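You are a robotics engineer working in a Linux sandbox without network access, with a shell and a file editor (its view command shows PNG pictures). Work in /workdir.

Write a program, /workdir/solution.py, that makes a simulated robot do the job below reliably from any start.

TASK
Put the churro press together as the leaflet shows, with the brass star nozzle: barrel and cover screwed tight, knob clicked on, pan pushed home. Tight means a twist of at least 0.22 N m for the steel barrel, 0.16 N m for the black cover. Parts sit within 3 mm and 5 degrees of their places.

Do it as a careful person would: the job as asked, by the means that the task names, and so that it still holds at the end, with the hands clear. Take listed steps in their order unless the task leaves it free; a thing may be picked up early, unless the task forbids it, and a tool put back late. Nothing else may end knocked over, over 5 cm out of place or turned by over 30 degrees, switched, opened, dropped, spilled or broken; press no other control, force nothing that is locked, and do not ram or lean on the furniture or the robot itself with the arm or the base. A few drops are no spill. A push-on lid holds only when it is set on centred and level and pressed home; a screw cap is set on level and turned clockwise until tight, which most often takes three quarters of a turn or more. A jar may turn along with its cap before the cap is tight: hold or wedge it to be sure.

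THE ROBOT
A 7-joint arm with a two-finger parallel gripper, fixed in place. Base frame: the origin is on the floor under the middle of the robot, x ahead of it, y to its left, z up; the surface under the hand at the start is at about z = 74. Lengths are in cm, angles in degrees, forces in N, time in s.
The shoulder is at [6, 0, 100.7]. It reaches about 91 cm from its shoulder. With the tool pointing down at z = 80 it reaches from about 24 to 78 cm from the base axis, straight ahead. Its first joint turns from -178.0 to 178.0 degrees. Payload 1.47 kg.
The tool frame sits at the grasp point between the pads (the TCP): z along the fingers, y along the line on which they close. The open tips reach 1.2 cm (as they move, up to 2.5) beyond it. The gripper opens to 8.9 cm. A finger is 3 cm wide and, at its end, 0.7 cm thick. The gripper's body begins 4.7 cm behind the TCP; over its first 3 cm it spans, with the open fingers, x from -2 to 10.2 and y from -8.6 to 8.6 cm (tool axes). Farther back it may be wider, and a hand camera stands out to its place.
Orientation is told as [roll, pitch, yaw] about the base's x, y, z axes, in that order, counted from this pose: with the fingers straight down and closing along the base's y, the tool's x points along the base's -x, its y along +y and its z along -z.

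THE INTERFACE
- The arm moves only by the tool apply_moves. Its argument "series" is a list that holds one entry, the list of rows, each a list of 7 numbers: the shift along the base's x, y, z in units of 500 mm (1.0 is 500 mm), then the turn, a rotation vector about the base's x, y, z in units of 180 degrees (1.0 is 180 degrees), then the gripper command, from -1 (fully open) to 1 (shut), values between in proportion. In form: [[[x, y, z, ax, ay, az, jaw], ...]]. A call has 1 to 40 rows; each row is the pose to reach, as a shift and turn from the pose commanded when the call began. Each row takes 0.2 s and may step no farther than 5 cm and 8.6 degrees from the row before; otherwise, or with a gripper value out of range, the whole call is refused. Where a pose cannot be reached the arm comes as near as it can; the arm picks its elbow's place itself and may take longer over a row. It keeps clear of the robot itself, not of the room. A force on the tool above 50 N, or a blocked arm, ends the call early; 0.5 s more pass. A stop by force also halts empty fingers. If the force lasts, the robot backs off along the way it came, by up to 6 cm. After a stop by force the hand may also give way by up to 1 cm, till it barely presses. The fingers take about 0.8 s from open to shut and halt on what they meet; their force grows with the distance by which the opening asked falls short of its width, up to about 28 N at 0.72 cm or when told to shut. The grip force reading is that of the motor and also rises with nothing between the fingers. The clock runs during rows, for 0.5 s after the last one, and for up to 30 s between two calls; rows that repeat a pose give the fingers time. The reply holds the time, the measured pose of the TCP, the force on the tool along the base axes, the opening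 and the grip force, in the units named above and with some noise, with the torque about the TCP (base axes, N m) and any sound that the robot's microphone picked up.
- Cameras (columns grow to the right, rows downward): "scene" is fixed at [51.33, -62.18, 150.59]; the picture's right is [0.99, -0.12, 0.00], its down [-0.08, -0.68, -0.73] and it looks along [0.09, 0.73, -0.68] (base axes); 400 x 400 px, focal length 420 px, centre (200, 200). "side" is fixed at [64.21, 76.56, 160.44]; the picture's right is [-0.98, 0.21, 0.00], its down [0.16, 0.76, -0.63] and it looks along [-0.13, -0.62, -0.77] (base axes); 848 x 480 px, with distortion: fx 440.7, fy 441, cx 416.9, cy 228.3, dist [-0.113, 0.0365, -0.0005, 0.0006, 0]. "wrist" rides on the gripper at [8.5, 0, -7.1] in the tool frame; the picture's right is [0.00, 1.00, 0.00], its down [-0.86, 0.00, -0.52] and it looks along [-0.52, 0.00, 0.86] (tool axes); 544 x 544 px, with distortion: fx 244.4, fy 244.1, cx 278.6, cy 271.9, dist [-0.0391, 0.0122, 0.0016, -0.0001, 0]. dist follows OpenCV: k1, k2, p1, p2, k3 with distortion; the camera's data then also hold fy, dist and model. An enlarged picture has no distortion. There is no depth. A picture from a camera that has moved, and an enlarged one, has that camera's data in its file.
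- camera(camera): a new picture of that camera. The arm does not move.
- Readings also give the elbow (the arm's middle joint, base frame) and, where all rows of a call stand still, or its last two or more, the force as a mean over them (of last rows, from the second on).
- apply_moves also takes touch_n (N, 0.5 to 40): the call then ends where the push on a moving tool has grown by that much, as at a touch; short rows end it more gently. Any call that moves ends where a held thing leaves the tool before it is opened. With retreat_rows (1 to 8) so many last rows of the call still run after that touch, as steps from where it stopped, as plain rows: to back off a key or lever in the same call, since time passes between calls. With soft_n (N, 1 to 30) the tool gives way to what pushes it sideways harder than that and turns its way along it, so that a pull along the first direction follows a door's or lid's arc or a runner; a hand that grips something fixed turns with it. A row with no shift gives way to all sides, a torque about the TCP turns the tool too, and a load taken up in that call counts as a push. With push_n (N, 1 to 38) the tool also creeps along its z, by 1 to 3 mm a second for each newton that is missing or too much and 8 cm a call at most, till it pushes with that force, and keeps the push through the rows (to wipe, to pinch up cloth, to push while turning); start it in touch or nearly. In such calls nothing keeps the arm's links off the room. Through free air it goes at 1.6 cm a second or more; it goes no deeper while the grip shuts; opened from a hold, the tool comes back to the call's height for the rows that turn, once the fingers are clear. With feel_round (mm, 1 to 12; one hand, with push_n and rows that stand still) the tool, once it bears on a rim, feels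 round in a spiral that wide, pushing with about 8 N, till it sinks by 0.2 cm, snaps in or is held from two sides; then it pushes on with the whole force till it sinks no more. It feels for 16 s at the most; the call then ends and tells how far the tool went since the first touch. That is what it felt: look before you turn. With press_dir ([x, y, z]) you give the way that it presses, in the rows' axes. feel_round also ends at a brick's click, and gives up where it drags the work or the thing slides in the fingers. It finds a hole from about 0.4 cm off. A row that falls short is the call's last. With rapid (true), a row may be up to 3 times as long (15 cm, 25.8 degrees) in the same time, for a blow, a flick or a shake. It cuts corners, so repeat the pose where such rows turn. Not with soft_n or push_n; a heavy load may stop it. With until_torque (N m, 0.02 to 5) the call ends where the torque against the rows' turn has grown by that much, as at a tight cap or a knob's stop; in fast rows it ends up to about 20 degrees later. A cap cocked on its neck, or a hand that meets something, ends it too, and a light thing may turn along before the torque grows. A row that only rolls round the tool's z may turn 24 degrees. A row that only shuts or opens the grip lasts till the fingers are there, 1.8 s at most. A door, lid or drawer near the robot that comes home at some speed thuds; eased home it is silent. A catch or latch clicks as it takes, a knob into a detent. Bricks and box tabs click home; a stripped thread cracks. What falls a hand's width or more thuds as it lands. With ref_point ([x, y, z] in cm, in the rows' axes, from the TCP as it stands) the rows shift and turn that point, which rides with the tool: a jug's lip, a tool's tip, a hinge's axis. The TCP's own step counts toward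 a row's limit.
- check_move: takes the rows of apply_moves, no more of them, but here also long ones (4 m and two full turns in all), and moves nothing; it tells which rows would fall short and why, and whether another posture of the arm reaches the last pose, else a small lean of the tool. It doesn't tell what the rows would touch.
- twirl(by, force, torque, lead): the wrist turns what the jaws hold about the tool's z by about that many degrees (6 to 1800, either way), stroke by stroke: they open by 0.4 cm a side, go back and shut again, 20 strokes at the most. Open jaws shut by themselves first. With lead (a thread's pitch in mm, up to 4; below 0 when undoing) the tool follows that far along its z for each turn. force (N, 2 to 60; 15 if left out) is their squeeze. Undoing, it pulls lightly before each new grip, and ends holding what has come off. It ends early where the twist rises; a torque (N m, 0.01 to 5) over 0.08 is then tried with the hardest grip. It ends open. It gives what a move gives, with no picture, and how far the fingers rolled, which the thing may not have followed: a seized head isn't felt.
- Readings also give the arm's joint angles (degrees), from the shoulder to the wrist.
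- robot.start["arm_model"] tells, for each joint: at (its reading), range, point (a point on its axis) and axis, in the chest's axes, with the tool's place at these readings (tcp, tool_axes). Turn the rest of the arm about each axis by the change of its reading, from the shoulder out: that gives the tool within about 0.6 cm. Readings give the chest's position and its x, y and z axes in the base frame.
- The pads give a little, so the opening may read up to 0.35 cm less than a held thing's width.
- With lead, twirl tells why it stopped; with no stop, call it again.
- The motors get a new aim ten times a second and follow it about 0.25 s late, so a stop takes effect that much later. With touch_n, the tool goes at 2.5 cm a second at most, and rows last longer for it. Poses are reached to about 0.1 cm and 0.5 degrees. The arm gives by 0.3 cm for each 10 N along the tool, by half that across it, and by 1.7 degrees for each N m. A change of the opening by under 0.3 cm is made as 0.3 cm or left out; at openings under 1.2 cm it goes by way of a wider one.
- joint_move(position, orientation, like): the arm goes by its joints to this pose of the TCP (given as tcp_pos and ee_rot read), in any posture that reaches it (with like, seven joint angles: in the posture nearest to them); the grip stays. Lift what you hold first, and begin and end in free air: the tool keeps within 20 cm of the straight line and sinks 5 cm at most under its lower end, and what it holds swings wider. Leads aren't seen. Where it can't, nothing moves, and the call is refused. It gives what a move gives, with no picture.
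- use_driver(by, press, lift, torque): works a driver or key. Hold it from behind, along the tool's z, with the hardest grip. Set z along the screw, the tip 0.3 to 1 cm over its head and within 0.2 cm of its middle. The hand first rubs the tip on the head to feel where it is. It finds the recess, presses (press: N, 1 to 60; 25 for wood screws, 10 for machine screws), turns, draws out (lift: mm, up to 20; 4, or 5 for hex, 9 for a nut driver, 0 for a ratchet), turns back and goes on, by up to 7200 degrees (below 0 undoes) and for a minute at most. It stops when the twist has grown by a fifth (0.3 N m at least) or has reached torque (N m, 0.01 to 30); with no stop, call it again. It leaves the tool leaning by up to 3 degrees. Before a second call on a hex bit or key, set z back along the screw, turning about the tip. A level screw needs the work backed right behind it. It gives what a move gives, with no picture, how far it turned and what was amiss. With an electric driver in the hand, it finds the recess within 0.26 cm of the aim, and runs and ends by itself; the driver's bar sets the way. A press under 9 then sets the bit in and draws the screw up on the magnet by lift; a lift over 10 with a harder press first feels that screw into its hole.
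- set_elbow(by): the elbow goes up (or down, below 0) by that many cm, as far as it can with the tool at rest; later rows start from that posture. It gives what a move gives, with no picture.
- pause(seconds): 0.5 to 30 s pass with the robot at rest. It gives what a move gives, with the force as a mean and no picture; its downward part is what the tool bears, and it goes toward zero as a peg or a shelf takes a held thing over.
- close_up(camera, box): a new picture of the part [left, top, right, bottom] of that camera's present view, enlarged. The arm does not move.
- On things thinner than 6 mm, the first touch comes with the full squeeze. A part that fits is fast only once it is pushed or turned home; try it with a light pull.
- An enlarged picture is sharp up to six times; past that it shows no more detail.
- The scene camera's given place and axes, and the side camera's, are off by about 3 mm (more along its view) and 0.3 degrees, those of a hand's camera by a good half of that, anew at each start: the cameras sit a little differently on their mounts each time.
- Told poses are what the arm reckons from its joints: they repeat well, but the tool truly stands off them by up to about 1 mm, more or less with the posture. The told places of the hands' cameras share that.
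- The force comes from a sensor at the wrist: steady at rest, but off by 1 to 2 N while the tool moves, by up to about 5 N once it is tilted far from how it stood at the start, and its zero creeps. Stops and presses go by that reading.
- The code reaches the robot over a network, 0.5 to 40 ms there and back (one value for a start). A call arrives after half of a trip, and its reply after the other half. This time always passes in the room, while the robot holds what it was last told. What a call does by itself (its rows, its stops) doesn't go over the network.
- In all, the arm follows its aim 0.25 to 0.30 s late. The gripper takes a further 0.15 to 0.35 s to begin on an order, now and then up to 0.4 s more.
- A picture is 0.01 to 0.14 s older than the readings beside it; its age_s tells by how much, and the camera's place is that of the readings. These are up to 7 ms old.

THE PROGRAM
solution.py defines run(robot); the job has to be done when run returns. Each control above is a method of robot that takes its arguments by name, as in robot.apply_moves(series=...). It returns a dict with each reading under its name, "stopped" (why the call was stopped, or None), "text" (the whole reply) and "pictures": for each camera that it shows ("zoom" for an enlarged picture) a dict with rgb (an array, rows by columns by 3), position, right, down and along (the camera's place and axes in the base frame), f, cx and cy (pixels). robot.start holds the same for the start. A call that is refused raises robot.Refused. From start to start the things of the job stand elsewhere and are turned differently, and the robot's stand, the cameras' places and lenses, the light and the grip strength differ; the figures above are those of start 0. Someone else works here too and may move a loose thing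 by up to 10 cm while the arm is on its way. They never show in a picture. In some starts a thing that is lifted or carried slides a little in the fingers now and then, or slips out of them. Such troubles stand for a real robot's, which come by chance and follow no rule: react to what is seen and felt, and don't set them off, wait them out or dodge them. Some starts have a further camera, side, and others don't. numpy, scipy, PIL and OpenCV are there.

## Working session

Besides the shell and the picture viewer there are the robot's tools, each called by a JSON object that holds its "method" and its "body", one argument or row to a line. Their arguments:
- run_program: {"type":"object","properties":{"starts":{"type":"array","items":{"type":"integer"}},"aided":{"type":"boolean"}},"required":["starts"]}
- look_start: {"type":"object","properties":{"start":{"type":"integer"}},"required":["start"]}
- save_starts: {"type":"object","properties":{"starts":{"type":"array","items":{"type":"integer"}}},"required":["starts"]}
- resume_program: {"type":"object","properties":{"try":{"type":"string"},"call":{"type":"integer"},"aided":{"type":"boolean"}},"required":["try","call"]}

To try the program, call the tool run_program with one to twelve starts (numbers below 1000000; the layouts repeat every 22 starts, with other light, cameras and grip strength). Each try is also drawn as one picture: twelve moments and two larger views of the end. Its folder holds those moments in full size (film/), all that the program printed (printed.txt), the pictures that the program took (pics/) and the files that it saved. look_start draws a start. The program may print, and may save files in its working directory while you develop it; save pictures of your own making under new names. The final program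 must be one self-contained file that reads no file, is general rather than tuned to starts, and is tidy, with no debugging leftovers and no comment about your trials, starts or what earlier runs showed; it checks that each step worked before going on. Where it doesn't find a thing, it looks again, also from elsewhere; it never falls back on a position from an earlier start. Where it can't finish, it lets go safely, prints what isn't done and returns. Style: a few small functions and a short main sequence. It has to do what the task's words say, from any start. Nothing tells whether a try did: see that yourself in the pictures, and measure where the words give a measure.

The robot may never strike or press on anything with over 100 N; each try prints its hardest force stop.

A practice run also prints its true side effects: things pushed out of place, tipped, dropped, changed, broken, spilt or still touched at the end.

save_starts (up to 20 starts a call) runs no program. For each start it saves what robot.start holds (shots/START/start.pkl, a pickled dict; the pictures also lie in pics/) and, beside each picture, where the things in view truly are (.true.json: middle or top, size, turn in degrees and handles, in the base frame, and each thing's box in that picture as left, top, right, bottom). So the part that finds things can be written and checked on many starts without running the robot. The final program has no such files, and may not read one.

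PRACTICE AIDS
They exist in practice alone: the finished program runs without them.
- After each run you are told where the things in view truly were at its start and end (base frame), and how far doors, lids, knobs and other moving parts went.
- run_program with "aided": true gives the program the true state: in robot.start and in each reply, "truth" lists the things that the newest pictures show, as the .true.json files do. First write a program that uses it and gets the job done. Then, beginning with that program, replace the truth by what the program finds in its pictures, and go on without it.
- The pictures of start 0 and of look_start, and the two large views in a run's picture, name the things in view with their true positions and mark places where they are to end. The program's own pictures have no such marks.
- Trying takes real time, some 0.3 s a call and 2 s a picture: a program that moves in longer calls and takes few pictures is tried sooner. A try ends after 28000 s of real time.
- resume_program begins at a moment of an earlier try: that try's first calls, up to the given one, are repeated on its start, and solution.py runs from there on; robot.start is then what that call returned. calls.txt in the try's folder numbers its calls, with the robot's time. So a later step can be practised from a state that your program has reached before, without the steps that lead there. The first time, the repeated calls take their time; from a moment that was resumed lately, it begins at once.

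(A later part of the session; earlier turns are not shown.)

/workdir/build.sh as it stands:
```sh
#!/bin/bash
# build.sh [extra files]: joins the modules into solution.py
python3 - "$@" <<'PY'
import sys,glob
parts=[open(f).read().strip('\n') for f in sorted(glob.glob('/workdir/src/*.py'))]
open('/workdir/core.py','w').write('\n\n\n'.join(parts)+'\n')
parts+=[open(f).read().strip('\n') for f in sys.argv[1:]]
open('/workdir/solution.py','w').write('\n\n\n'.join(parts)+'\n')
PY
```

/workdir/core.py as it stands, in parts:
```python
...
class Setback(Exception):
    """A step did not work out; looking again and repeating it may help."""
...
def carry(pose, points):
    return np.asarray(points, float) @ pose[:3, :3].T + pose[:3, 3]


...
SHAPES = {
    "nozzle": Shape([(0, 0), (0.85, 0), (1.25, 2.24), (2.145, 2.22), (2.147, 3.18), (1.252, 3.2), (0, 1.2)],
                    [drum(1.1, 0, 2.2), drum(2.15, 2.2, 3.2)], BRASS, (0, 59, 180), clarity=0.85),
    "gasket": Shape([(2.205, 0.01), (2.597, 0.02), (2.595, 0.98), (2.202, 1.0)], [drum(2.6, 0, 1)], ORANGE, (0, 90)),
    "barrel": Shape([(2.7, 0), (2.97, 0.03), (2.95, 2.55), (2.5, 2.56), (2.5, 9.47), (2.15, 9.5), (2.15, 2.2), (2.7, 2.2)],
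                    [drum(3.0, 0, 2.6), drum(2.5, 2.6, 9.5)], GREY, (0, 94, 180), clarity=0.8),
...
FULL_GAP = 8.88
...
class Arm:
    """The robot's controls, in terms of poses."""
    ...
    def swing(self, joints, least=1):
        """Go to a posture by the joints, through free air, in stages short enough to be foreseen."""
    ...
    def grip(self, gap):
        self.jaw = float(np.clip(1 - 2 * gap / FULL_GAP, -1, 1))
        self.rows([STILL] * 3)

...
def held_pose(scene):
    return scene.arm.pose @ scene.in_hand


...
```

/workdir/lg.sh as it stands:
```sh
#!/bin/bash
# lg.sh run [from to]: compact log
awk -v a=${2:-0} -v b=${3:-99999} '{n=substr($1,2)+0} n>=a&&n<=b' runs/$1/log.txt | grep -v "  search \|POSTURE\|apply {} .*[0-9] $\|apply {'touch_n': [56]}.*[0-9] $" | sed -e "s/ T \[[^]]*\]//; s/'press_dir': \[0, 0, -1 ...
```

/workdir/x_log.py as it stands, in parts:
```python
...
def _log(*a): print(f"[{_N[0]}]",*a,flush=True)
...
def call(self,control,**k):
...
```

View /workdir/runs/048_start44/film.png

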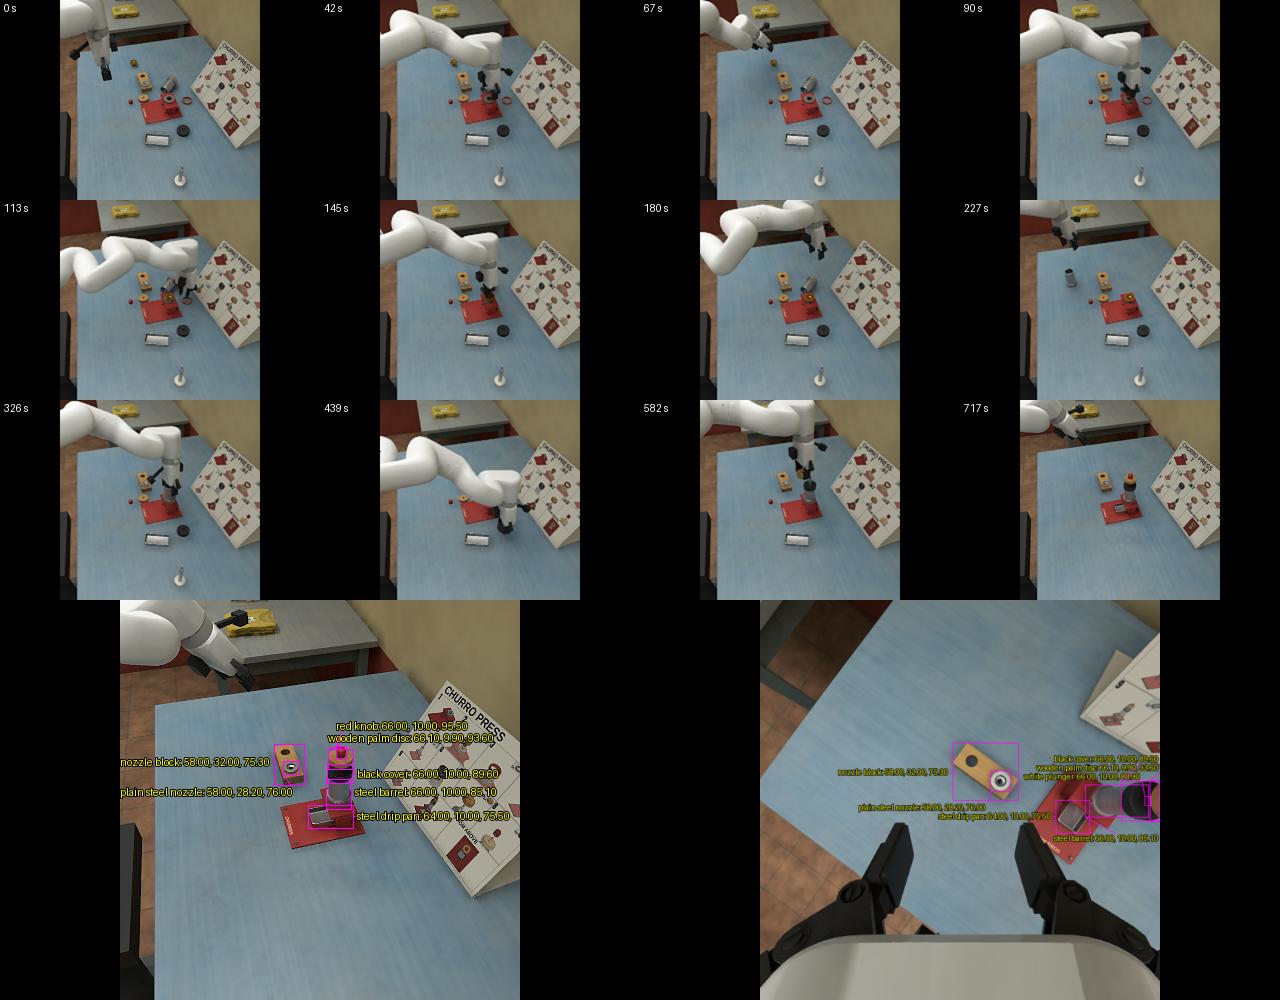

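View /workdir/v/leaf.png

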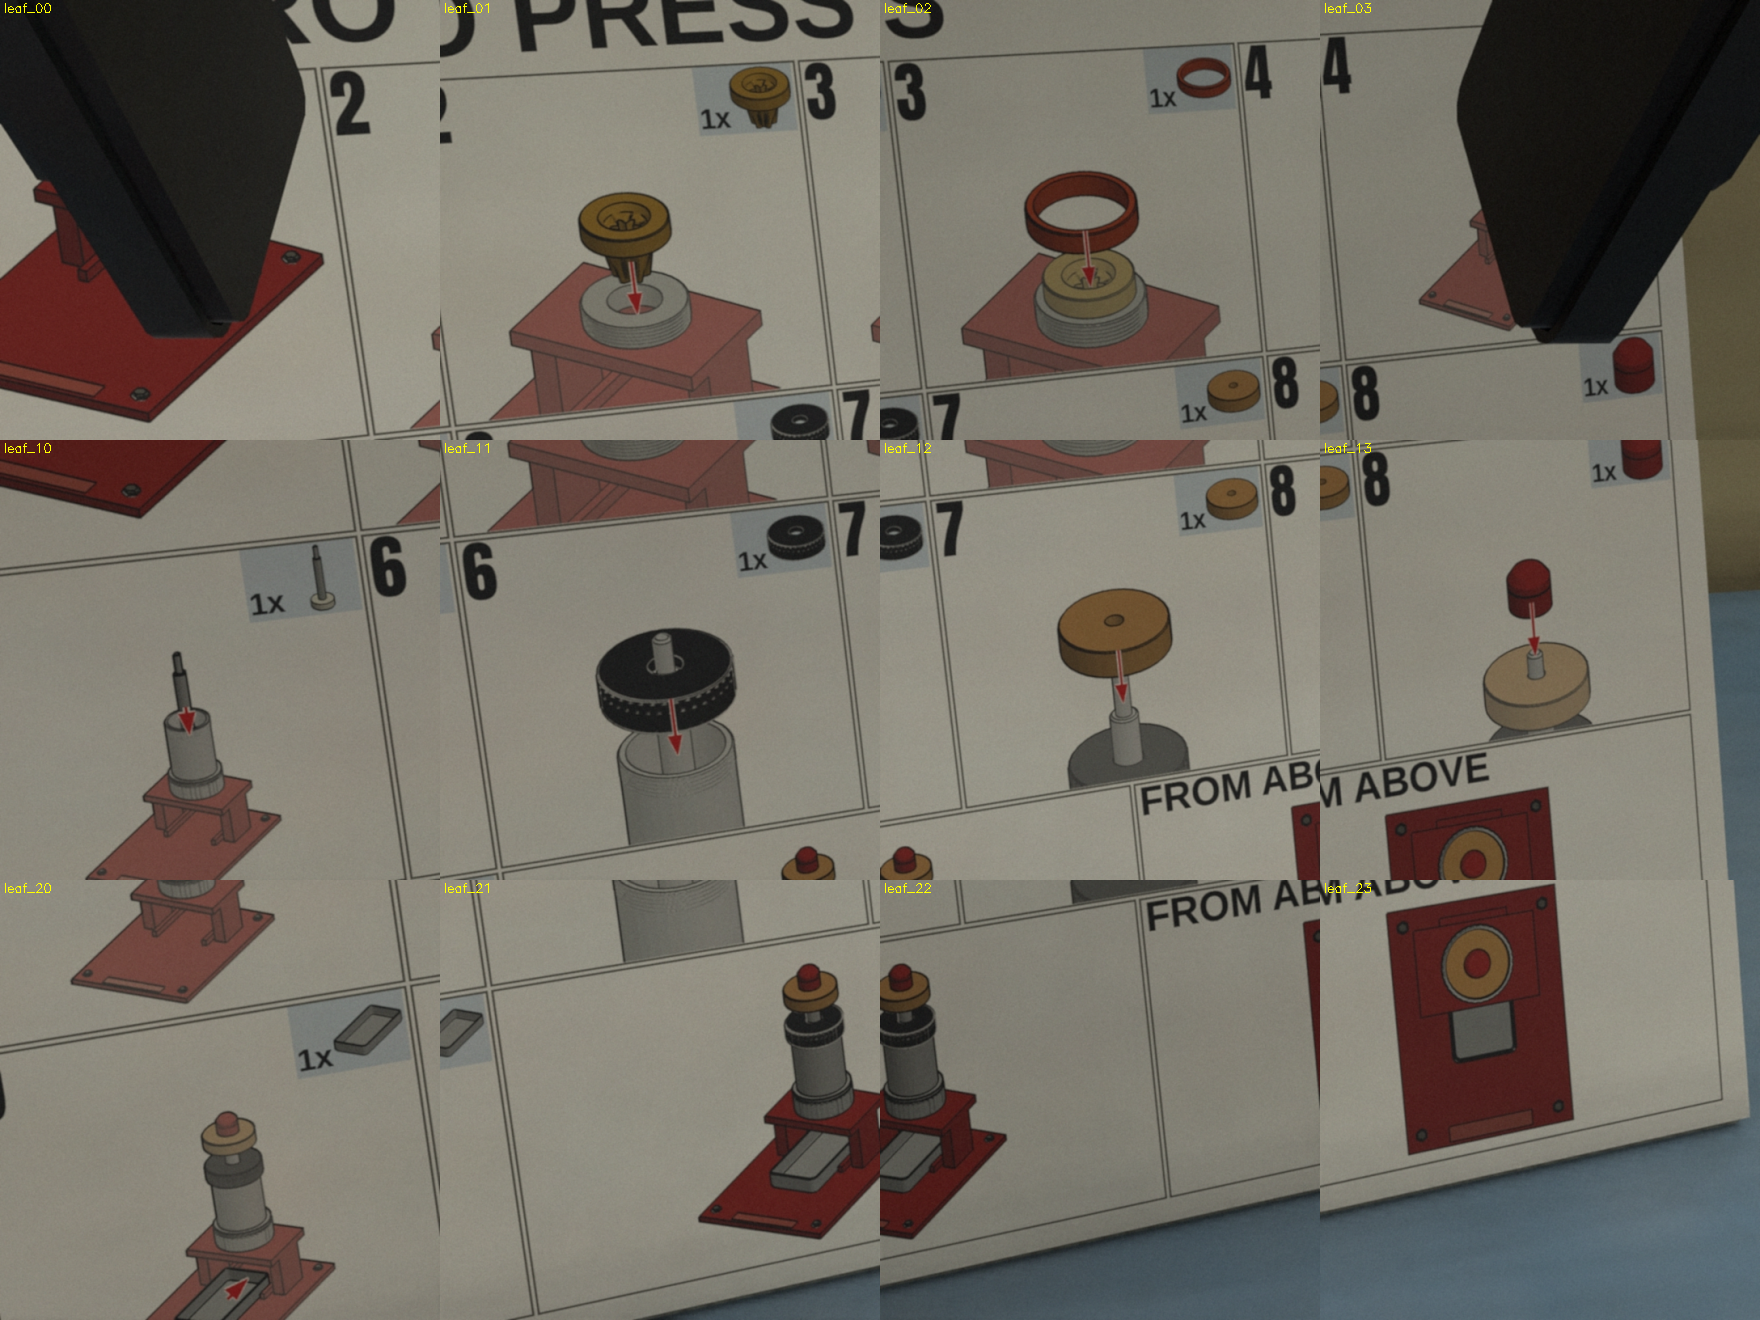

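```bash
cd /workdir && ./build.sh x_log.py; python3 -c "import solution"
```

```text
(no output)
```

{"method": "run_program", "body": {
  "starts": [50,51,52,53,54,55,56,57,58,59,60,61]
}}

```text
start 50: the program ran to its end; ended at 1045 s after 506 calls; force stops 0; side effects: none; picture: runs/051_start50/film.png
truly, at the start (base frame, cm): brass star nozzle middle [59.5, 6.4, 76.2], turned -152.0 degrees; orange gasket middle [73.4, 18.9, 74.5], turned -154.0 degrees; white plunger middle [66.4, -12.7, 80.5], turned -144.0 degrees; wooden palm disc middle [75.9, 9.2, 74.7], turned 78.0 degrees; steel drip pan middle [78.6, -32.7, 74.9], turned 104.0 degrees; steel barrel middle [69.2, 35.0, 76.8], turned 62.0 degrees; black cover middle [57.1, -7.5, 74.8], turned 108.0 degrees; red knob middle [74.3, -21.0, 75.1], turned -136.0 degrees; plain steel nozzle middle [58.0, 23.2, 76.0], turned -90.0 degrees; nozzle block middle [58.0, 27.0, 75.3], turned -90.0 degrees
truly, at the end (base frame, cm): brass star nozzle middle [65.9, 5.0, 80.8], turned -148.0 degrees; orange gasket middle [66.0, 5.0, 81.9], turned 179.0 degrees; white plunger middle [66.0, 5.0, 88.9], turned -129.0 degrees; wooden palm disc middle [66.1, 5.0, 93.6], turned 47.0 degrees; steel drip pan middle [64.0, 5.1, 75.5], turned 90.0 degrees; steel barrel middle [66.0, 5.0, 85.1], turned -151.0 degrees; black cover middle [66.0, 5.0, 89.6], turned 170.0 degrees; red knob middle [66.0, 5.0, 95.5], turned -121.0 degrees; plain steel nozzle middle [58.0, 23.2, 76.0], turned -90.0 degrees; nozzle block middle [58.0, 27.0, 75.3], turned -90.0 degrees
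[236] Setback: the barrel is not where it was.
[445] Setback: the arm was stopped on its way: the held thing left the tool; the commanded pose is now the measured one.
[506] The churro press is put together.

start 51: the program ran to its end; ended at 994 s after 521 calls; force stops 0; side effects: none; picture: runs/051_start51/film.png
truly, at the start (base frame, cm): brass star nozzle middle [57.3, 39.6, 75.6], turned -38.0 degrees; orange gasket middle [47.2, 25.1, 74.5], turned -72.0 degrees; white plunger middle [69.6, -15.9, 80.5], turned 61.0 degrees; wooden palm disc middle [69.8, -24.5, 74.7], turned -138.0 degrees; steel drip pan middle [55.7, -34.1, 74.9], turned 46.0 degrees; steel barrel middle [74.4, 23.8, 76.8], turned 56.0 degrees; black cover middle [66.5, -39.2, 74.8], turned 100.0 degrees; red knob middle [52.8, -20.8, 75.1], turned 59.0 degrees
truly, at the end (base frame, cm): brass star nozzle middle [66.0, 0.0, 80.8], turned -65.0 degrees; orange gasket middle [66.0, 0.0, 81.9], turned 125.0 degrees; white plunger middle [66.0, 0.0, 88.9], turned 78.0 degrees; wooden palm disc middle [65.9, 0.0, 93.6], turned -128.0 degrees; steel drip pan middle [64.0, 0.0, 75.5], turned 90.0 degrees; steel barrel middle [66.0, 0.0, 85.1], turned -166.0 degrees; black cover middle [66.0, 0.0, 89.6], turned 149.0 degrees; red knob middle [66.0, 0.0, 95.5], turned 73.0 degrees; plain steel nozzle middle [58.0, 18.2, 76.0], turned -90.0 degrees; nozzle block middle [58.0, 22.0, 75.3], turned -90.0 degrees
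[76] Setback: the arm was stopped on its way: the held thing left the tool; the commanded pose is now the measured one.
[222] Setback: the barrel is not where it was.
[462] Setback: the arm was stopped on its way: the held thing left the tool; the commanded pose is now the measured one.
[521] The churro press is put together.

start 52: the program ran to its end; ended at 1107 s after 534 calls; force stops 0; side effects: none; picture: runs/051_start52/film.png
truly, at the start (base frame, cm): brass star nozzle middle [65.1, 14.1, 76.2], turned 178.0 degrees; orange gasket middle [79.4, 1.0, 74.5], turned 22.0 degrees; white plunger middle [69.4, -17.3, 80.5], turned 110.0 degrees; wooden palm disc middle [54.9, 25.0, 74.7], turned 86.0 degrees; steel drip pan middle [67.7, 0.9, 74.9], turned 100.0 degrees; steel barrel middle [78.7, 39.1, 76.8], turned 149.0 degrees; black cover middle [49.3, 10.6, 74.8], turned -110.0 degrees; red knob middle [55.1, -13.0, 75.1], turned -88.0 degrees; plain steel nozzle middle [63.0, 33.2, 76.0], turned -90.0 degrees; nozzle block middle [63.0, 37.0, 75.3], turned -90.0 degrees
truly, at the end (base frame, cm): brass star nozzle middle [70.9, 14.9, 80.8], turned -154.0 degrees; orange gasket middle [71.0, 14.9, 81.9], turned 17.0 degrees; white plunger middle [71.0, 14.9, 88.9], turned 139.0 degrees; wooden palm disc middle [71.0, 15.0, 93.6], turned 101.0 degrees; steel drip pan middle [69.0, 14.9, 75.5], turned -90.0 degrees; steel barrel middle [71.0, 15.0, 85.1], turned -73.0 degrees; black cover middle [71.0, 15.0, 89.6], turned -102.0 degrees; red knob middle [71.0, 14.9, 95.5], turned -56.0 degrees; plain steel nozzle middle [63.0, 33.2, 76.0], turned -90.0 degrees; nozzle block middle [63.0, 37.0, 75.3], turned -90.0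 degrees
[133] Setback: the gasket has slipped.
[250] Setback: the barrel is not where it was.
[482] Setback: the pan has slipped out.
[534] The churro press is put together.

start 53: the program ran to its end; ended at 713 s after 341 calls; force stops 0; side effects: none; picture: runs/051_start53/film.png
truly, at the start (base frame, cm): brass star nozzle middle [65.4, 10.5, 75.5], turned 11.0 degrees; orange gasket middle [68.7, 2.2, 74.5], turned 171.0 degrees; white plunger middle [74.4, -24.7, 80.5], turned -177.0 degrees; wooden palm disc middle [54.8, 0.6, 74.7], turned -64.0 degrees; steel drip pan middle [43.6, -4.7, 74.9], turned -56.0 degrees; steel barrel middle [68.8, 57.8, 76.8], turned -172.0 degrees; black cover middle [75.6, 11.8, 74.8], turned -100.0 degrees; red knob middle [48.1, -18.5, 75.1], turned 109.0 degrees
truly, at the end (base frame, cm): brass star nozzle middle [66.0, 20.0, 80.8], turned -46.0 degrees; orange gasket middle [66.0, 20.1, 81.9], turned -161.0 degrees; white plunger middle [66.0, 20.0, 88.9], turned -142.0 degrees; wooden palm disc middle [66.1, 20.1, 93.6], turned -48.0 degrees; steel drip pan middle [64.0, 20.0, 75.5], turned 90.0 degrees; steel barrel middle [66.0, 20.0, 85.1], turned -71.0 degrees; black cover middle [66.0, 20.0, 89.6], turned -22.0 degrees; red knob middle [66.0, 20.0, 95.5], turned 148.0 degrees; plain steel nozzle middle [58.0, 38.2, 76.0], turned -90.0 degrees; nozzle block middle [58.0, 42.0, 75.3], turned -90.0 degrees
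[341] The churro press is put together.

start 54: the program ran to its end; ended at 914 s after 465 calls; force stops 0; side effects: none; picture: runs/051_start54/film.png
truly, at the start (base frame, cm): brass star nozzle middle [55.5, 11.0, 76.2], turned 86.0 degrees; orange gasket middle [72.4, 36.3, 74.5], turned 148.0 degrees; white plunger middle [65.3, -4.4, 80.5], turned 19.0 degrees; wooden palm disc middle [71.9, -20.8, 74.7], turned 170.0 degrees; steel drip pan middle [54.1, -15.2, 74.9], turned -16.0 degrees; steel barrel middle [63.8, 49.0, 76.8], turned -165.0 degrees; black cover middle [45.6, 0.7, 74.8], turned 17.0 degrees; red knob middle [47.1, 10.2, 75.1], turned 38.0 degrees
truly, at the end (base frame, cm): brass star nozzle middle [65.9, 10.0, 80.8], turned 96.0 degrees; orange gasket middle [66.0, 10.0, 81.9], turned 59.0 degrees; white plunger middle [66.0, 10.0, 88.9], turned 34.0 degrees; wooden palm disc middle [66.1, 10.0, 93.6], turned -153.0 degrees; steel drip pan middle [64.0, 10.0, 75.5], turned 90.0 degrees; steel barrel middle [66.0, 10.0, 85.1], turned -162.0 degrees; black cover middle [66.0, 10.0, 89.6], turned -26.0 degrees; red knob middle [66.0, 10.0, 95.5], turned 39.0 degrees; plain steel nozzle middle [58.0, 28.2, 76.0], turned -90.0 degrees; nozzle block middle [58.0, 32.0, 75.3], turned -90.0 degrees
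[177] Setback: the barrel has slipped.
[321] Setback: the arm was stopped on its way: the held thing left the tool; the commanded pose is now the measured one.
[465] The churro press is put together.

start 55: the program ran to its end; ended at 792 s after 379 calls; force stops 0; side effects: none; picture: runs/051_start55/film.png
truly, at the start (base frame, cm): brass star nozzle middle [48.6, 34.3, 75.6], turned 25.0 degrees; orange gasket middle [76.1, 18.6, 74.5], turned -154.0 degrees; white plunger middle [62.5, -17.9, 80.5], turned -118.0 degrees; wooden palm disc middle [43.4, 1.8, 74.7], turned -170.0 degrees; steel drip pan middle [67.2, -25.9, 74.9], turned 98.0 degrees; steel barrel middle [72.0, 34.7, 76.8], turned 105.0 degrees; black cover middle [65.6, -5.1, 74.8], turned 107.0 degrees; red knob middle [77.0, -2.4, 75.1], turned -104.0 degrees; plain steel nozzle middle [58.0, 28.2, 76.0], turned -90.0 degrees; nozzle block middle [58.0, 32.0, 75.3], turned -90.0 degrees
truly, at the end (base frame, cm): brass star nozzle middle [66.0, 9.9, 80.8], turned 8.0 degrees; orange gasket middle [66.0, 10.0, 81.9], turned 155.0 degrees; white plunger middle [66.0, 10.0, 88.9], turned -86.0 degrees; wooden palm disc middle [66.0, 10.0, 93.6], turned -154.0 degrees; steel drip pan middle [64.0, 9.9, 75.5], turned 90.0 degrees; steel barrel middle [66.0, 10.0, 85.1], turned -1.0 degrees; black cover middle [66.0, 10.0, 89.6], turned 127.0 degrees; red knob middle [66.0, 10.0, 95.5], turned -87.0 degrees; plain steel nozzle middle [58.0, 28.2, 76.0], turned -90.0 degrees; nozzle block middle [58.0, 32.0, 75.3], turned -90.0 degrees
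[131] Setback: the arm was stopped on its way: the held thing left the tool; the commanded pose is now the measured one.
[379] The churro press is put together.

start 56: the program ran to its end; ended at 831 s after 400 calls; force stops 0; side effects: none; picture: runs/051_start56/film.png
truly, at the start (base frame, cm): brass star nozzle middle [81.3, 26.4, 75.6], turned 179.0 degrees; orange gasket middle [46.6, 6.3, 74.5], turned -65.0 degrees; white plunger middle [71.2, 19.9, 80.5], turned 155.0 degrees; wooden palm disc middle [44.4, -7.3, 74.7], turned 4.0 degrees; steel drip pan middle [70.7, -30.0, 74.9], turned -179.0 degrees; steel barrel middle [51.1, 35.6, 76.8], turned 97.0 degrees; black cover middle [71.6, -17.2, 74.8], turned 143.0 degrees; red knob middle [57.1, -21.1, 75.1], turned 10.0 degrees; nozzle block middle [58.0, 22.0, 75.3], turned -90.0 degrees; plain steel nozzle middle [58.0, 18.2, 76.0], turned -90.0 degrees
truly, at the end (base frame, cm): brass star nozzle middle [66.0, -0.1, 80.8], turned 177.0 degrees; orange gasket middle [66.0, -0.1, 81.9], turned -71.0 degrees; white plunger middle [66.0, 0.0, 88.9], turned 140.0 degrees; wooden palm disc middle [66.0, 0.0, 93.6], turned 18.0 degrees; steel drip pan middle [64.0, 0.1, 75.5], turned -90.0 degrees; steel barrel middle [66.0, 0.0, 85.1], turned 171.0 degrees; black cover middle [66.0, 0.0, 89.6], turned 164.0 degrees; red knob middle [66.0, 0.0, 95.5], turned 24.0 degrees; plain steel nozzle middle [58.0, 18.2, 76.0], turned -90.0 degrees; nozzle block middle [58.0, 22.0, 75.3], turned -90.0 degrees
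[400] The churro press is put together.

start 57: the program ran to its end; ended at 826 s after 402 calls; force stops 0; side effects: none; picture: runs/051_start57/film.png
truly, at the start (base frame, cm): brass star nozzle middle [42.9, 9.8, 75.6], turned -113.0 degrees; orange gasket middle [57.9, -2.4, 74.5], turned 171.0 degrees; white plunger middle [80.8, 11.1, 80.5], turned -83.0 degrees; wooden palm disc middle [61.1, -30.5, 74.7], turned 72.0 degrees; steel drip pan middle [68.8, -6.8, 74.9], turned 16.0 degrees; steel barrel middle [61.1, 49.7, 76.8], turned -169.0 degrees; black cover middle [59.9, -15.7, 74.8], turned 89.0 degrees; red knob middle [60.4, -9.7, 75.1], turned 30.0 degrees
truly, at the end (base frame, cm): brass star nozzle middle [66.0, 9.9, 80.8], turned -111.0 degrees; orange gasket middle [66.1, 10.0, 81.9], turned 174.0 degrees; white plunger middle [66.0, 10.0, 88.9], turned -85.0 degrees; wooden palm disc middle [66.0, 10.0, 93.6], turned 118.0 degrees; steel drip pan middle [64.0, 9.9, 75.5], turned -90.0 degrees; steel barrel middle [66.0, 10.0, 85.1], turned 20.0 degrees; black cover middle [66.0, 10.0, 89.6], turned 150.0 degrees; red knob middle [66.0, 10.0, 95.5], turned 61.0 degrees; plain steel nozzle middle [58.0, 28.2, 76.0], turned -90.0 degrees; nozzle block middle [58.0, 32.0, 75.3], turned -90.0 degrees
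[155] Setback: the arm was stopped on its way: the held thing left the tool; the commanded pose is now the measured one.
[402] The churro press is put together.

start 58: the program ran to its end; ended at 842 s after 410 calls; force stops 0; side effects: none; picture: runs/051_start58/film.png
truly, at the start (base frame, cm): brass star nozzle middle [83.7, 32.0, 75.6], turned -26.0 degrees; orange gasket middle [78.8, 7.0, 74.5], turned -43.0 degrees; white plunger middle [63.0, -5.9, 80.5], turned 143.0 degrees; wooden palm disc middle [75.4, -5.0, 74.7], turned 34.0 degrees; steel drip pan middle [70.4, -19.4, 74.9], turned 60.0 degrees; steel barrel middle [38.3, 15.6, 76.8], turned 19.0 degrees; black cover middle [55.3, -23.1, 74.8], turned -94.0 degrees; red knob middle [49.1, 1.7, 75.1], turned 9.0 degrees; plain steel nozzle middle [58.0, 28.2, 76.0], turned -90.0 degrees; nozzle block middle [58.0, 32.0, 75.3], turned -90.0 degrees
truly, at the end (base frame, cm): brass star nozzle middle [66.0, 10.0, 80.8], turned -17.0 degrees; orange gasket middle [66.0, 10.0, 81.9], turned -85.0 degrees; white plunger middle [66.0, 10.0, 88.9], turned 163.0 degrees; wooden palm disc middle [66.0, 10.1, 93.6], turned 49.0 degrees; steel drip pan middle [64.0, 10.0, 75.5], turned -90.0 degrees; steel barrel middle [66.0, 10.0, 85.1], turned -168.0 degrees; black cover middle [66.0, 10.0, 89.6], turned -53.0 degrees; red knob middle [66.0, 10.0, 95.5], turned 25.0 degrees; plain steel nozzle middle [58.0, 28.2, 76.0], turned -90.0 degrees; nozzle block middle [58.0, 32.0, 75.3], turned -90.0 degrees
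[410] The churro press is put together.

start 59: the program ran to its end; ended at 867 s after 443 calls; force stops 0; side effects: none; picture: runs/051_start59/film.png
truly, at the start (base frame, cm): brass star nozzle middle [67.2, 34.0, 75.6], turned 180.0 degrees; orange gasket middle [45.2, 10.0, 74.5], turned -122.0 degrees; white plunger middle [46.3, -20.7, 80.5], turned -60.0 degrees; wooden palm disc middle [61.9, -20.2, 74.7], turned 79.0 degrees; steel drip pan middle [75.4, -17.6, 74.9], turned -62.0 degrees; steel barrel middle [76.0, 43.3, 76.8], turned 4.0 degrees; black cover middle [47.6, 0.5, 74.8], turned -73.0 degrees; red knob middle [52.6, -19.2, 75.1], turned -70.0 degrees; plain steel nozzle middle [58.0, 28.2, 76.0], turned -90.0 degrees; nozzle block middle [58.0, 32.0, 75.3], turned -90.0 degrees
truly, at the end (base frame, cm): brass star nozzle middle [66.0, 9.9, 80.8], turned 165.0 degrees; orange gasket middle [66.0, 10.0, 81.9], turned -121.0 degrees; white plunger middle [66.0, 10.0, 88.9], turned -15.0 degrees; wooden palm disc middle [66.1, 10.0, 93.6], turned 112.0 degrees; steel drip pan middle [64.0, 10.0, 75.5], turned -90.0 degrees; steel barrel middle [66.0, 10.0, 85.1], turned 65.0 degrees; black cover middle [66.0, 10.0, 89.6], turned -52.0 degrees; red knob middle [66.0, 10.0, 95.5], turned -38.0 degrees; plain steel nozzle middle [58.1, 28.2, 76.0], turned -89.0 degrees; nozzle block middle [58.1, 32.0, 75.3], turned -89.0 degrees
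[119] Setback: the barrel has slipped.
[199] Setback: the arm was stopped on its way: the held thing left the tool; the commanded pose is now the measured one.
[443] The churro press is put together.

start 60: the program ran to its end; ended at 717 s after 354 calls; force stops 0; side effects: none; picture: runs/051_start60/film.png
truly, at the start (base frame, cm): brass star nozzle middle [56.1, 44.9, 75.6], turned -13.0 degrees; orange gasket middle [72.9, 24.6, 74.5], turned -45.0 degrees; white plunger middle [66.7, -4.7, 80.5], turned 97.0 degrees; wooden palm disc middle [79.3, -2.5, 74.7], turned 91.0 degrees; steel drip pan middle [74.6, -18.8, 74.9], turned -68.0 degrees; steel barrel middle [69.0, 35.0, 76.8], turned 168.0 degrees; black cover middle [52.2, 0.1, 74.8], turned -173.0 degrees; red knob middle [76.2, 6.5, 75.1], turned -143.0 degrees
truly, at the end (base frame, cm): brass star nozzle middle [66.0, 10.0, 80.8], turned -42.0 degrees; orange gasket middle [66.0, 10.0, 81.9], turned -88.0 degrees; white plunger middle [66.0, 10.0, 88.9], turned 112.0 degrees; wooden palm disc middle [66.0, 10.0, 93.6], turned 106.0 degrees; steel drip pan middle [64.0, 9.9, 75.5], turned -90.0 degrees; steel barrel middle [66.0, 10.0, 85.1], turned -171.0 degrees; black cover middle [66.0, 10.0, 89.6], turned 163.0 degrees; red knob middle [66.0, 10.0, 95.5], turned -145.0 degrees; plain steel nozzle middle [58.0, 28.2, 76.0], turned -90.0 degrees; nozzle block middle [58.0, 32.0, 75.3], turned -90.0 degrees
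[354] The churro press is put together.

start 61: the program ran to its end; ended at 737 s after 352 calls; force stops 0; side effects: none; picture: runs/051_start61/film.png
truly, at the start (base frame, cm): brass star nozzle middle [69.8, 27.0, 75.6], turned -98.0 degrees; orange gasket middle [64.7, -11.8, 74.5], turned 163.0 degrees; white plunger middle [78.8, 15.6, 80.5], turned 121.0 degrees; wooden palm disc middle [51.6, -7.2, 74.7], turned -78.0 degrees; steel drip pan middle [66.4, -35.9, 74.9], turned 160.0 degrees; steel barrel middle [65.3, 42.0, 76.8], turned -177.0 degrees; black cover middle [76.2, -12.3, 74.8], turned 89.0 degrees; red knob middle [76.2, 9.2, 75.1], turned -175.0 degrees
truly, at the end (base frame, cm): brass star nozzle middle [65.9, 4.9, 80.8], turned -111.0 degrees; orange gasket middle [66.0, 4.9, 81.9], turned 178.0 degrees; white plunger middle [66.0, 5.0, 88.9], turned 105.0 degrees; wooden palm disc middle [65.9, 5.0, 93.6], turned -107.0 degrees; steel drip pan middle [64.0, 5.1, 75.5], turned -90.0 degrees; steel barrel middle [66.0, 5.0, 85.1], turned -138.0 degrees; black cover middle [66.0, 5.0, 89.6], turned 108.0 degrees; red knob middle [66.0, 5.0, 95.5], turned 168.0 degrees; plain steel nozzle middle [58.0, 23.2, 76.0], turned -90.0 degrees; nozzle block middle [58.0, 27.0, 75.3], turned -90.0 degrees
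[122] Setback: the arm was stopped on its way: the held thing left the tool; the commanded pose is now the measured one.
[352] The churro press is put together.
```

```bash
cd /workdir && for a in "50 222 262" "51 208 250" "52 236 275" "52 118 140" "54 160 195" "59 100 130"; do set -- $a; echo "--- $1"; ./lg.sh 051_start$1 $2 $3 | grep -v "touch_n': [34]}\|pause" | cut -c1-150; done
```

```text
--- 50
[232] STUDY barrel 0.42 spot [40. 36. 78.75] mid [39.97 36.13 78.58] tilt 0 low -0.18 off 0.19 views 3
[232] PLAN barrel cost 0.7 final True from [39.97 36.13 74. ] tilt 0 pick[lean 0 cam 45] put[lean 0 cam -0] goal [66.13 4.96 80.9 ] tcp [ 0. -0. 8.09]
[236] measure barrel 0.16 at [38.75 36.13 74. ] d [-1.22 -0. 0. ] turn [ 0. -0. -0.]
[236] !! Setback: the barrel is not where it was.
[237] == move barrel cpu 148 t 447.1
[241] STOCK {'barrel': (32.6, 33.7, 0, 0.55)}
[252] STUDY barrel 0.03 spot [39.97 36.13 78.75] mid [36.06 35.9 84.27] tilt 24 low 4.75 off 7.37 views 3
--- 51
[218] STUDY barrel 0.40 spot [42. 34. 78.75] mid [42.01 34.04 78.64] tilt 0 low -0.12 off 0.12 views 3
[218] PLAN barrel cost 0.7 final True from [42.01 34.04 74. ] tilt 0 pick[lean 0 cam 45] put[lean 0 cam -0] goal [66.05 0.06 80.9 ] tcp [ 0. -0. 8.09]
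[222] measure barrel 0.24 at [40.58 34. 74. ] d [-1.44 -0.05 -0. ] turn [ 0. 0. -0.]
[222] !! Setback: the barrel is not where it was.
[223] == move barrel cpu 65 t 356.7
[227] STOCK {'barrel': (39.9, 39.2, 0, 0.55)}
[238] STUDY barrel 0.08 spot [42.01 34.04 78.75] mid [39.73 38.96 78.61] tilt 11 low -0.60 off 1.18 views 3
--- 52
[246] STUDY barrel 0.44 spot [40. 36. 78.75] mid [40.04 35.99 78.58] tilt 0 low -0.18 off 0.18 views 3
[246] PLAN barrel cost 0.9 final True from [40.04 35.99 74. ] tilt 0 pick[lean 0 cam 45] put[lean 0 cam 15] goal [71.08 15.06 80.9 ] tcp [ 0. -0. 8.09
[250] measure barrel 0.14 at [39.53 35.1 74. ] d [-0.51 -0.89 -0. ] 
[250] !! Setback: the barrel is not where it was.
[251] == move barrel cpu 143 t 466.1
[255] STOCK {'barrel': (45.6, 39.6, 0, 0.69)}
[266] STUDY barrel 0.07 spot [40.04 35.99 78.75] mid [45.12 39.23 78.75] tilt 20 low -0.69 off 1.92 views 3
--- 52
[120] measure gasket held 0.96 at [67.68 13.08 84.46] d [ 0.08 0.02 -0.08] turn [-0.43 -0.04 -0. ]
[121] measure nozzle 1.06 at [71.16 15.04 79.2 ] d [ 0.08 -0.02 0.01] 
[126] apply {'push_n': 6, , 'feel_round': 3} [69.74 17.18 84.89] F [ 0.1 -0.1 0.2] gap 0.92 27.7 went: [-0.36, 0.36, -0.45] | SANK
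[127] measure gasket held 0.70 at [70.66 15.19 81.81] d [-0.25 0.02 0.16] turn [-2.7 0.31 -0.01]
[128] SLID? gasket 0.86 d [-0.01 0.36 1.73] turn [1.31 3.92 0.08]
[129] apply {'touch_n': 15} [69.75 17.23 88.08] F [0.2 0. 0. ] gap 0.92 27.8 
[132] measure gasket held 0.39 at [67.02 13.04 84.43] d [-0.46 -0.28 -0.04] turn [-1.6 -0.36 0.02]
[133] SLID? gasket 0.42 d [-1.01 0.16 -0.3 ] turn [ -0.25 -20.52 0.03]
[133] !! Setback: the gasket has slipped.
[135] measure gasket held 0.39 at [67.07 13.09 84.57] d [-0.39 -0.29 -0.19] turn [-1.35 -1.17 0.02]
[136] SLID? gasket 0.41 d [-1.01 0.16 -0.3 ] turn [ -0.21 -20.21 0.02]
[137] apply {'touch_n': 15} [66.5 15.34 91.98] F [-0.3 0.2 -0.2] gap 0.85 28.1 
--- 54
[162] measure barrel 0.83 at [68.22 50.36 77.15] d [ 0.01 -0. 0. ] turn [ 0. -0. -0.02]
[167] apply {'touch_n': 15} [60.62 48.2 80.12] F [ 0.7 -0.2 -2.9] gap 5.0 27.8 
[176] measure barrel held 0.52 at [39.72 35.62 78.4 ] d [-0.41 0.33 -0.2 ] turn [-1.45 1.67 0.31]
[177] SLID? barrel 0.67 d [-0.99 0.1 0.71] turn [ 0.72 -17.53 -0.2 ]
[177] !! Setback: the barrel has slipped.
[179] measure barrel held 0.55 at [39.35 35.99 78.41] d [-0.56 0.29 -0.08] turn [-0.52 -2.21 0.11]
[180] SLID? barrel 0.70 d [-0.99 0.1 0.71] turn [ 0.75 -17.53 -0.2 ]
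[181] apply {'touch_n': 15} [40.45 35.68 88.9 ] F [ 0.7 -0.3 -2.7] gap 5.0 27.8 
[192] == move barrel cpu 47 t 299.4
--- 59
[101] inspect barrel 0.36 mid [76.13 43.49 76.82] tilt 94 moved [ 0.11 0.15 -0. ] was 94
[101] PLAN barrel cost 25.9 final False from [71.41 43.12 77.15] tilt 94 pick[lean 36 cam 4] put[lean 36 cam -33] goal [36.03 38.58 77.15] tcp [-1.03 
[106] measure barrel 0.87 at [71.34 43.09 77.15] d [-0.07 -0.03 0. ] turn [ 0. -0. 0.02]
[111] apply {'touch_n': 15} [76.87 43.5 80.73] F [ 1.7 -0.2 -1.1] gap 5.0 27.7 
[118] measure barrel held 0.73 at [35.94 38.71 80.99] d [-0.08 -0.09 -0.08] turn [ 0.32 2.14 -0.1 ]
[119] SLID? barrel 0.74 d [-0.24 -0.1 0.5 ] turn [ 0.18 10.41 -0.06]
[119] !! Setback: the barrel has slipped.
[121] measure barrel held 0.75 at [35.94 38.71 81. ] d [-0.08 -0.09 -0.09] turn [ 0.33 2.22 -0.1 ]
[122] SLID? barrel 0.74 d [-1.3 -0.04 2.48] turn [ 0.09 7.59 -0.03]
[123] apply {'touch_n': 15} [40.62 35.57 84.88] F [ 0.6 -0.8 -2.1] gap 5.0 26.8 
[130] == move barrel cpu 30 t 196.7
```

```bash
cd /workdir && python3 - <<'E'
import cv2,numpy as np
fs=['52/m127_gasket','52/m128_slid','52/m132_gasket','54/m176_barrel','54/m177_slid','59/m118_barrel']
ims=[cv2.resize(cv2.imread(f'runs/051_start{f}.jpg'),(440,440)) for f in fs]
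cv2.imwrite('v/a.png',np.vstack([np.hstack(ims[:3]),np.hstack(ims[3:])]))
E
./lg.sh 051_start52 137 200 | grep -v "pause" | cut -c1-170
```

```text
[137] apply {'touch_n': 15} [66.5 15.34 91.98] F [-0.3 0.2 -0.2] gap 0.85 28.1 
[141] apply {'touch_n': 4} [39.54 33.18 79.45] F [0. 0. 0.] gap 0.85 28.0 
[142] apply {'touch_n': 3} [39.61 33.19 77.07] F [0.1 0.4 0.1] gap 0.85 27.9 
[145] == move gasket cpu 122 t 285.6
[158] STUDY gasket 0.82 spot [42. 34. 74.49] mid [41.76 33.91 74.35] tilt 0 low -0.15 off 0.15 views 3
[158] PLAN gasket cost 3.1 final True from [41.76 33.91 73.99] tilt 0 pick[lean 0 cam 45] put[lean 0 cam 0] goal [71.08 15.06 82.05] tcp [0. 2.1 3.01] open 2.6
[163] measure gasket 1.05 at [41.76 33.91 73.98] d [-0. -0. -0.01] turn [ 0.19 -0.17 0. ]
[168] apply {'touch_n': 15} [40.29 35.39 80.01] F [-0.1 0.3 -0.1] gap 0.92 27.8 
[168] == fit gasket cpu 129 t 321.3
[173] measure gasket held 0.98 at [67. 15.07 84.42] d [-0.05 -0.02 -0.05] turn [-0.59 -0.62 -0. ]
[174] measure nozzle 1.08 at [71.07 15.12 79.2 ] d [-0. 0.06 0.01] 
[178] apply {'touch_n': 4} [71.14 17.17 85.4 ] F [0.1 0. 0.6] gap 0.85 28.0 TOUCH
[179] apply {'push_n': 6, , 'feel_round': 3} [71.21 17.11 84.91] F [-0.5 0.2 0.7] gap 0.85 28.1 went: [0.05, -0.06, -0.47] | SANK
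[180] measure gasket held 0.94 at [71.14 15.03 82.02] d [ 0.03 -0.01 -0.12] turn [-2.81 -1.93 -0. ]
[181] apply {'touch_n': 15} [71.25 17.14 86.21] F [ 0. 0.1 -0.1] gap 0.85 28.1 
[184] measure gasket held 1.04 at [67.1 14.99 84.37] d [ 0.03 0. -0.03] turn [-0.13 0.26 -0. ]
[185] measure nozzle 1.14 at [71.14 15.06 79.18] d [ 0.07 0.01 -0.01] 
[189] apply {'touch_n': 4} [71.1 16.94 85.37] F [-0.7 0. 0. ] gap 0.85 28.4 TOUCH
[190] apply {'push_n': 6, , 'feel_round': 3} [70.78 16.91 85. ] F [2.7 3.8 4.8] gap 0.85 28.5 went: [-0.34, -0.06, -0.13]
[191] measure gasket held 1.00 at [70.9 14.95 81.97] d [-0.01 0.02 0.08] turn [ 1.14 -0.45 0.01]
[191] set_on foot [-0.18 -0.11 7.97]
[196] apply {'touch_n': 3} [71.14 15.12 85.43] F [-0.1 0.3 0.6] gap 3.84 0.3 TOUCH
[197] apply {'push_n': 10, } [71.24 15.1 84.84] F [-0.8 -0.1 8.8] gap 3.89 0.6 
[200] measure gasket 1.02 at [71.02 14.98 81.39] d [-0.06 -0.08 -0. ] turn [ 0.21 -0.09 0. ]
[200] == move barrel cpu 130 t 387.6
```

View /workdir/v/a.png

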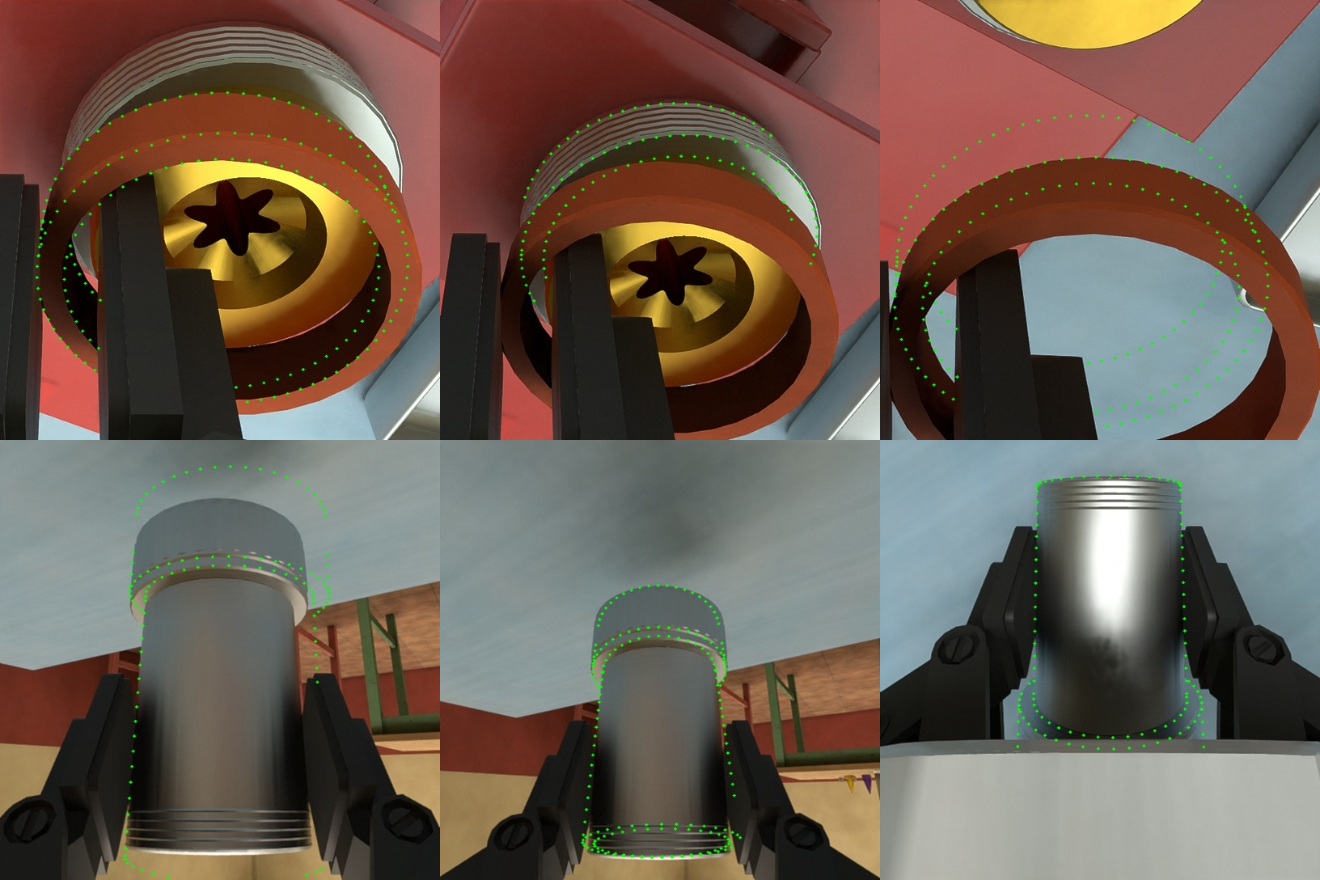

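```bash
cd /workdir && cat > x_stress.py <<'E'
_rng=[None]; _done=set()
_follow=Arm.follow
def follow(self,postures):
    s=_S[0]
    if _rng[0] is None: _rng[0]=np.random.default_rng(int(abs(self.robot.start['pictures']['wrist']['rgb'].astype(np.int64).sum())))
    g=_rng[0]
    if s is not None and s.held and s.held not in _done and s.plan is not None:
        _done.add(s.held)
        if g.random()<0.55:
            way=[self.joints]+list(postures); u=g.random()*(len(way)-1); k=int(u)
            for j in way[1:k+1]: self.swing(j)
            self.swing(way[k]+(u-k)*(way[k+1]-way[k]))
            _log('FORCED DROP',s.held,carry(held_pose(s),SHAPES[s.held].middle))
            self.grip(min(self.gap+1.5,FULL_GAP)); self.call('pause',seconds=0.5)
            self.grip(0)
            raise Setback(f"test drop of the {s.held}")
    _follow(self,postures)
Arm.follow=follow
E
./build.sh x_log.py x_stress.py; python3 -c "import solution"
```

```text
(no output)
```

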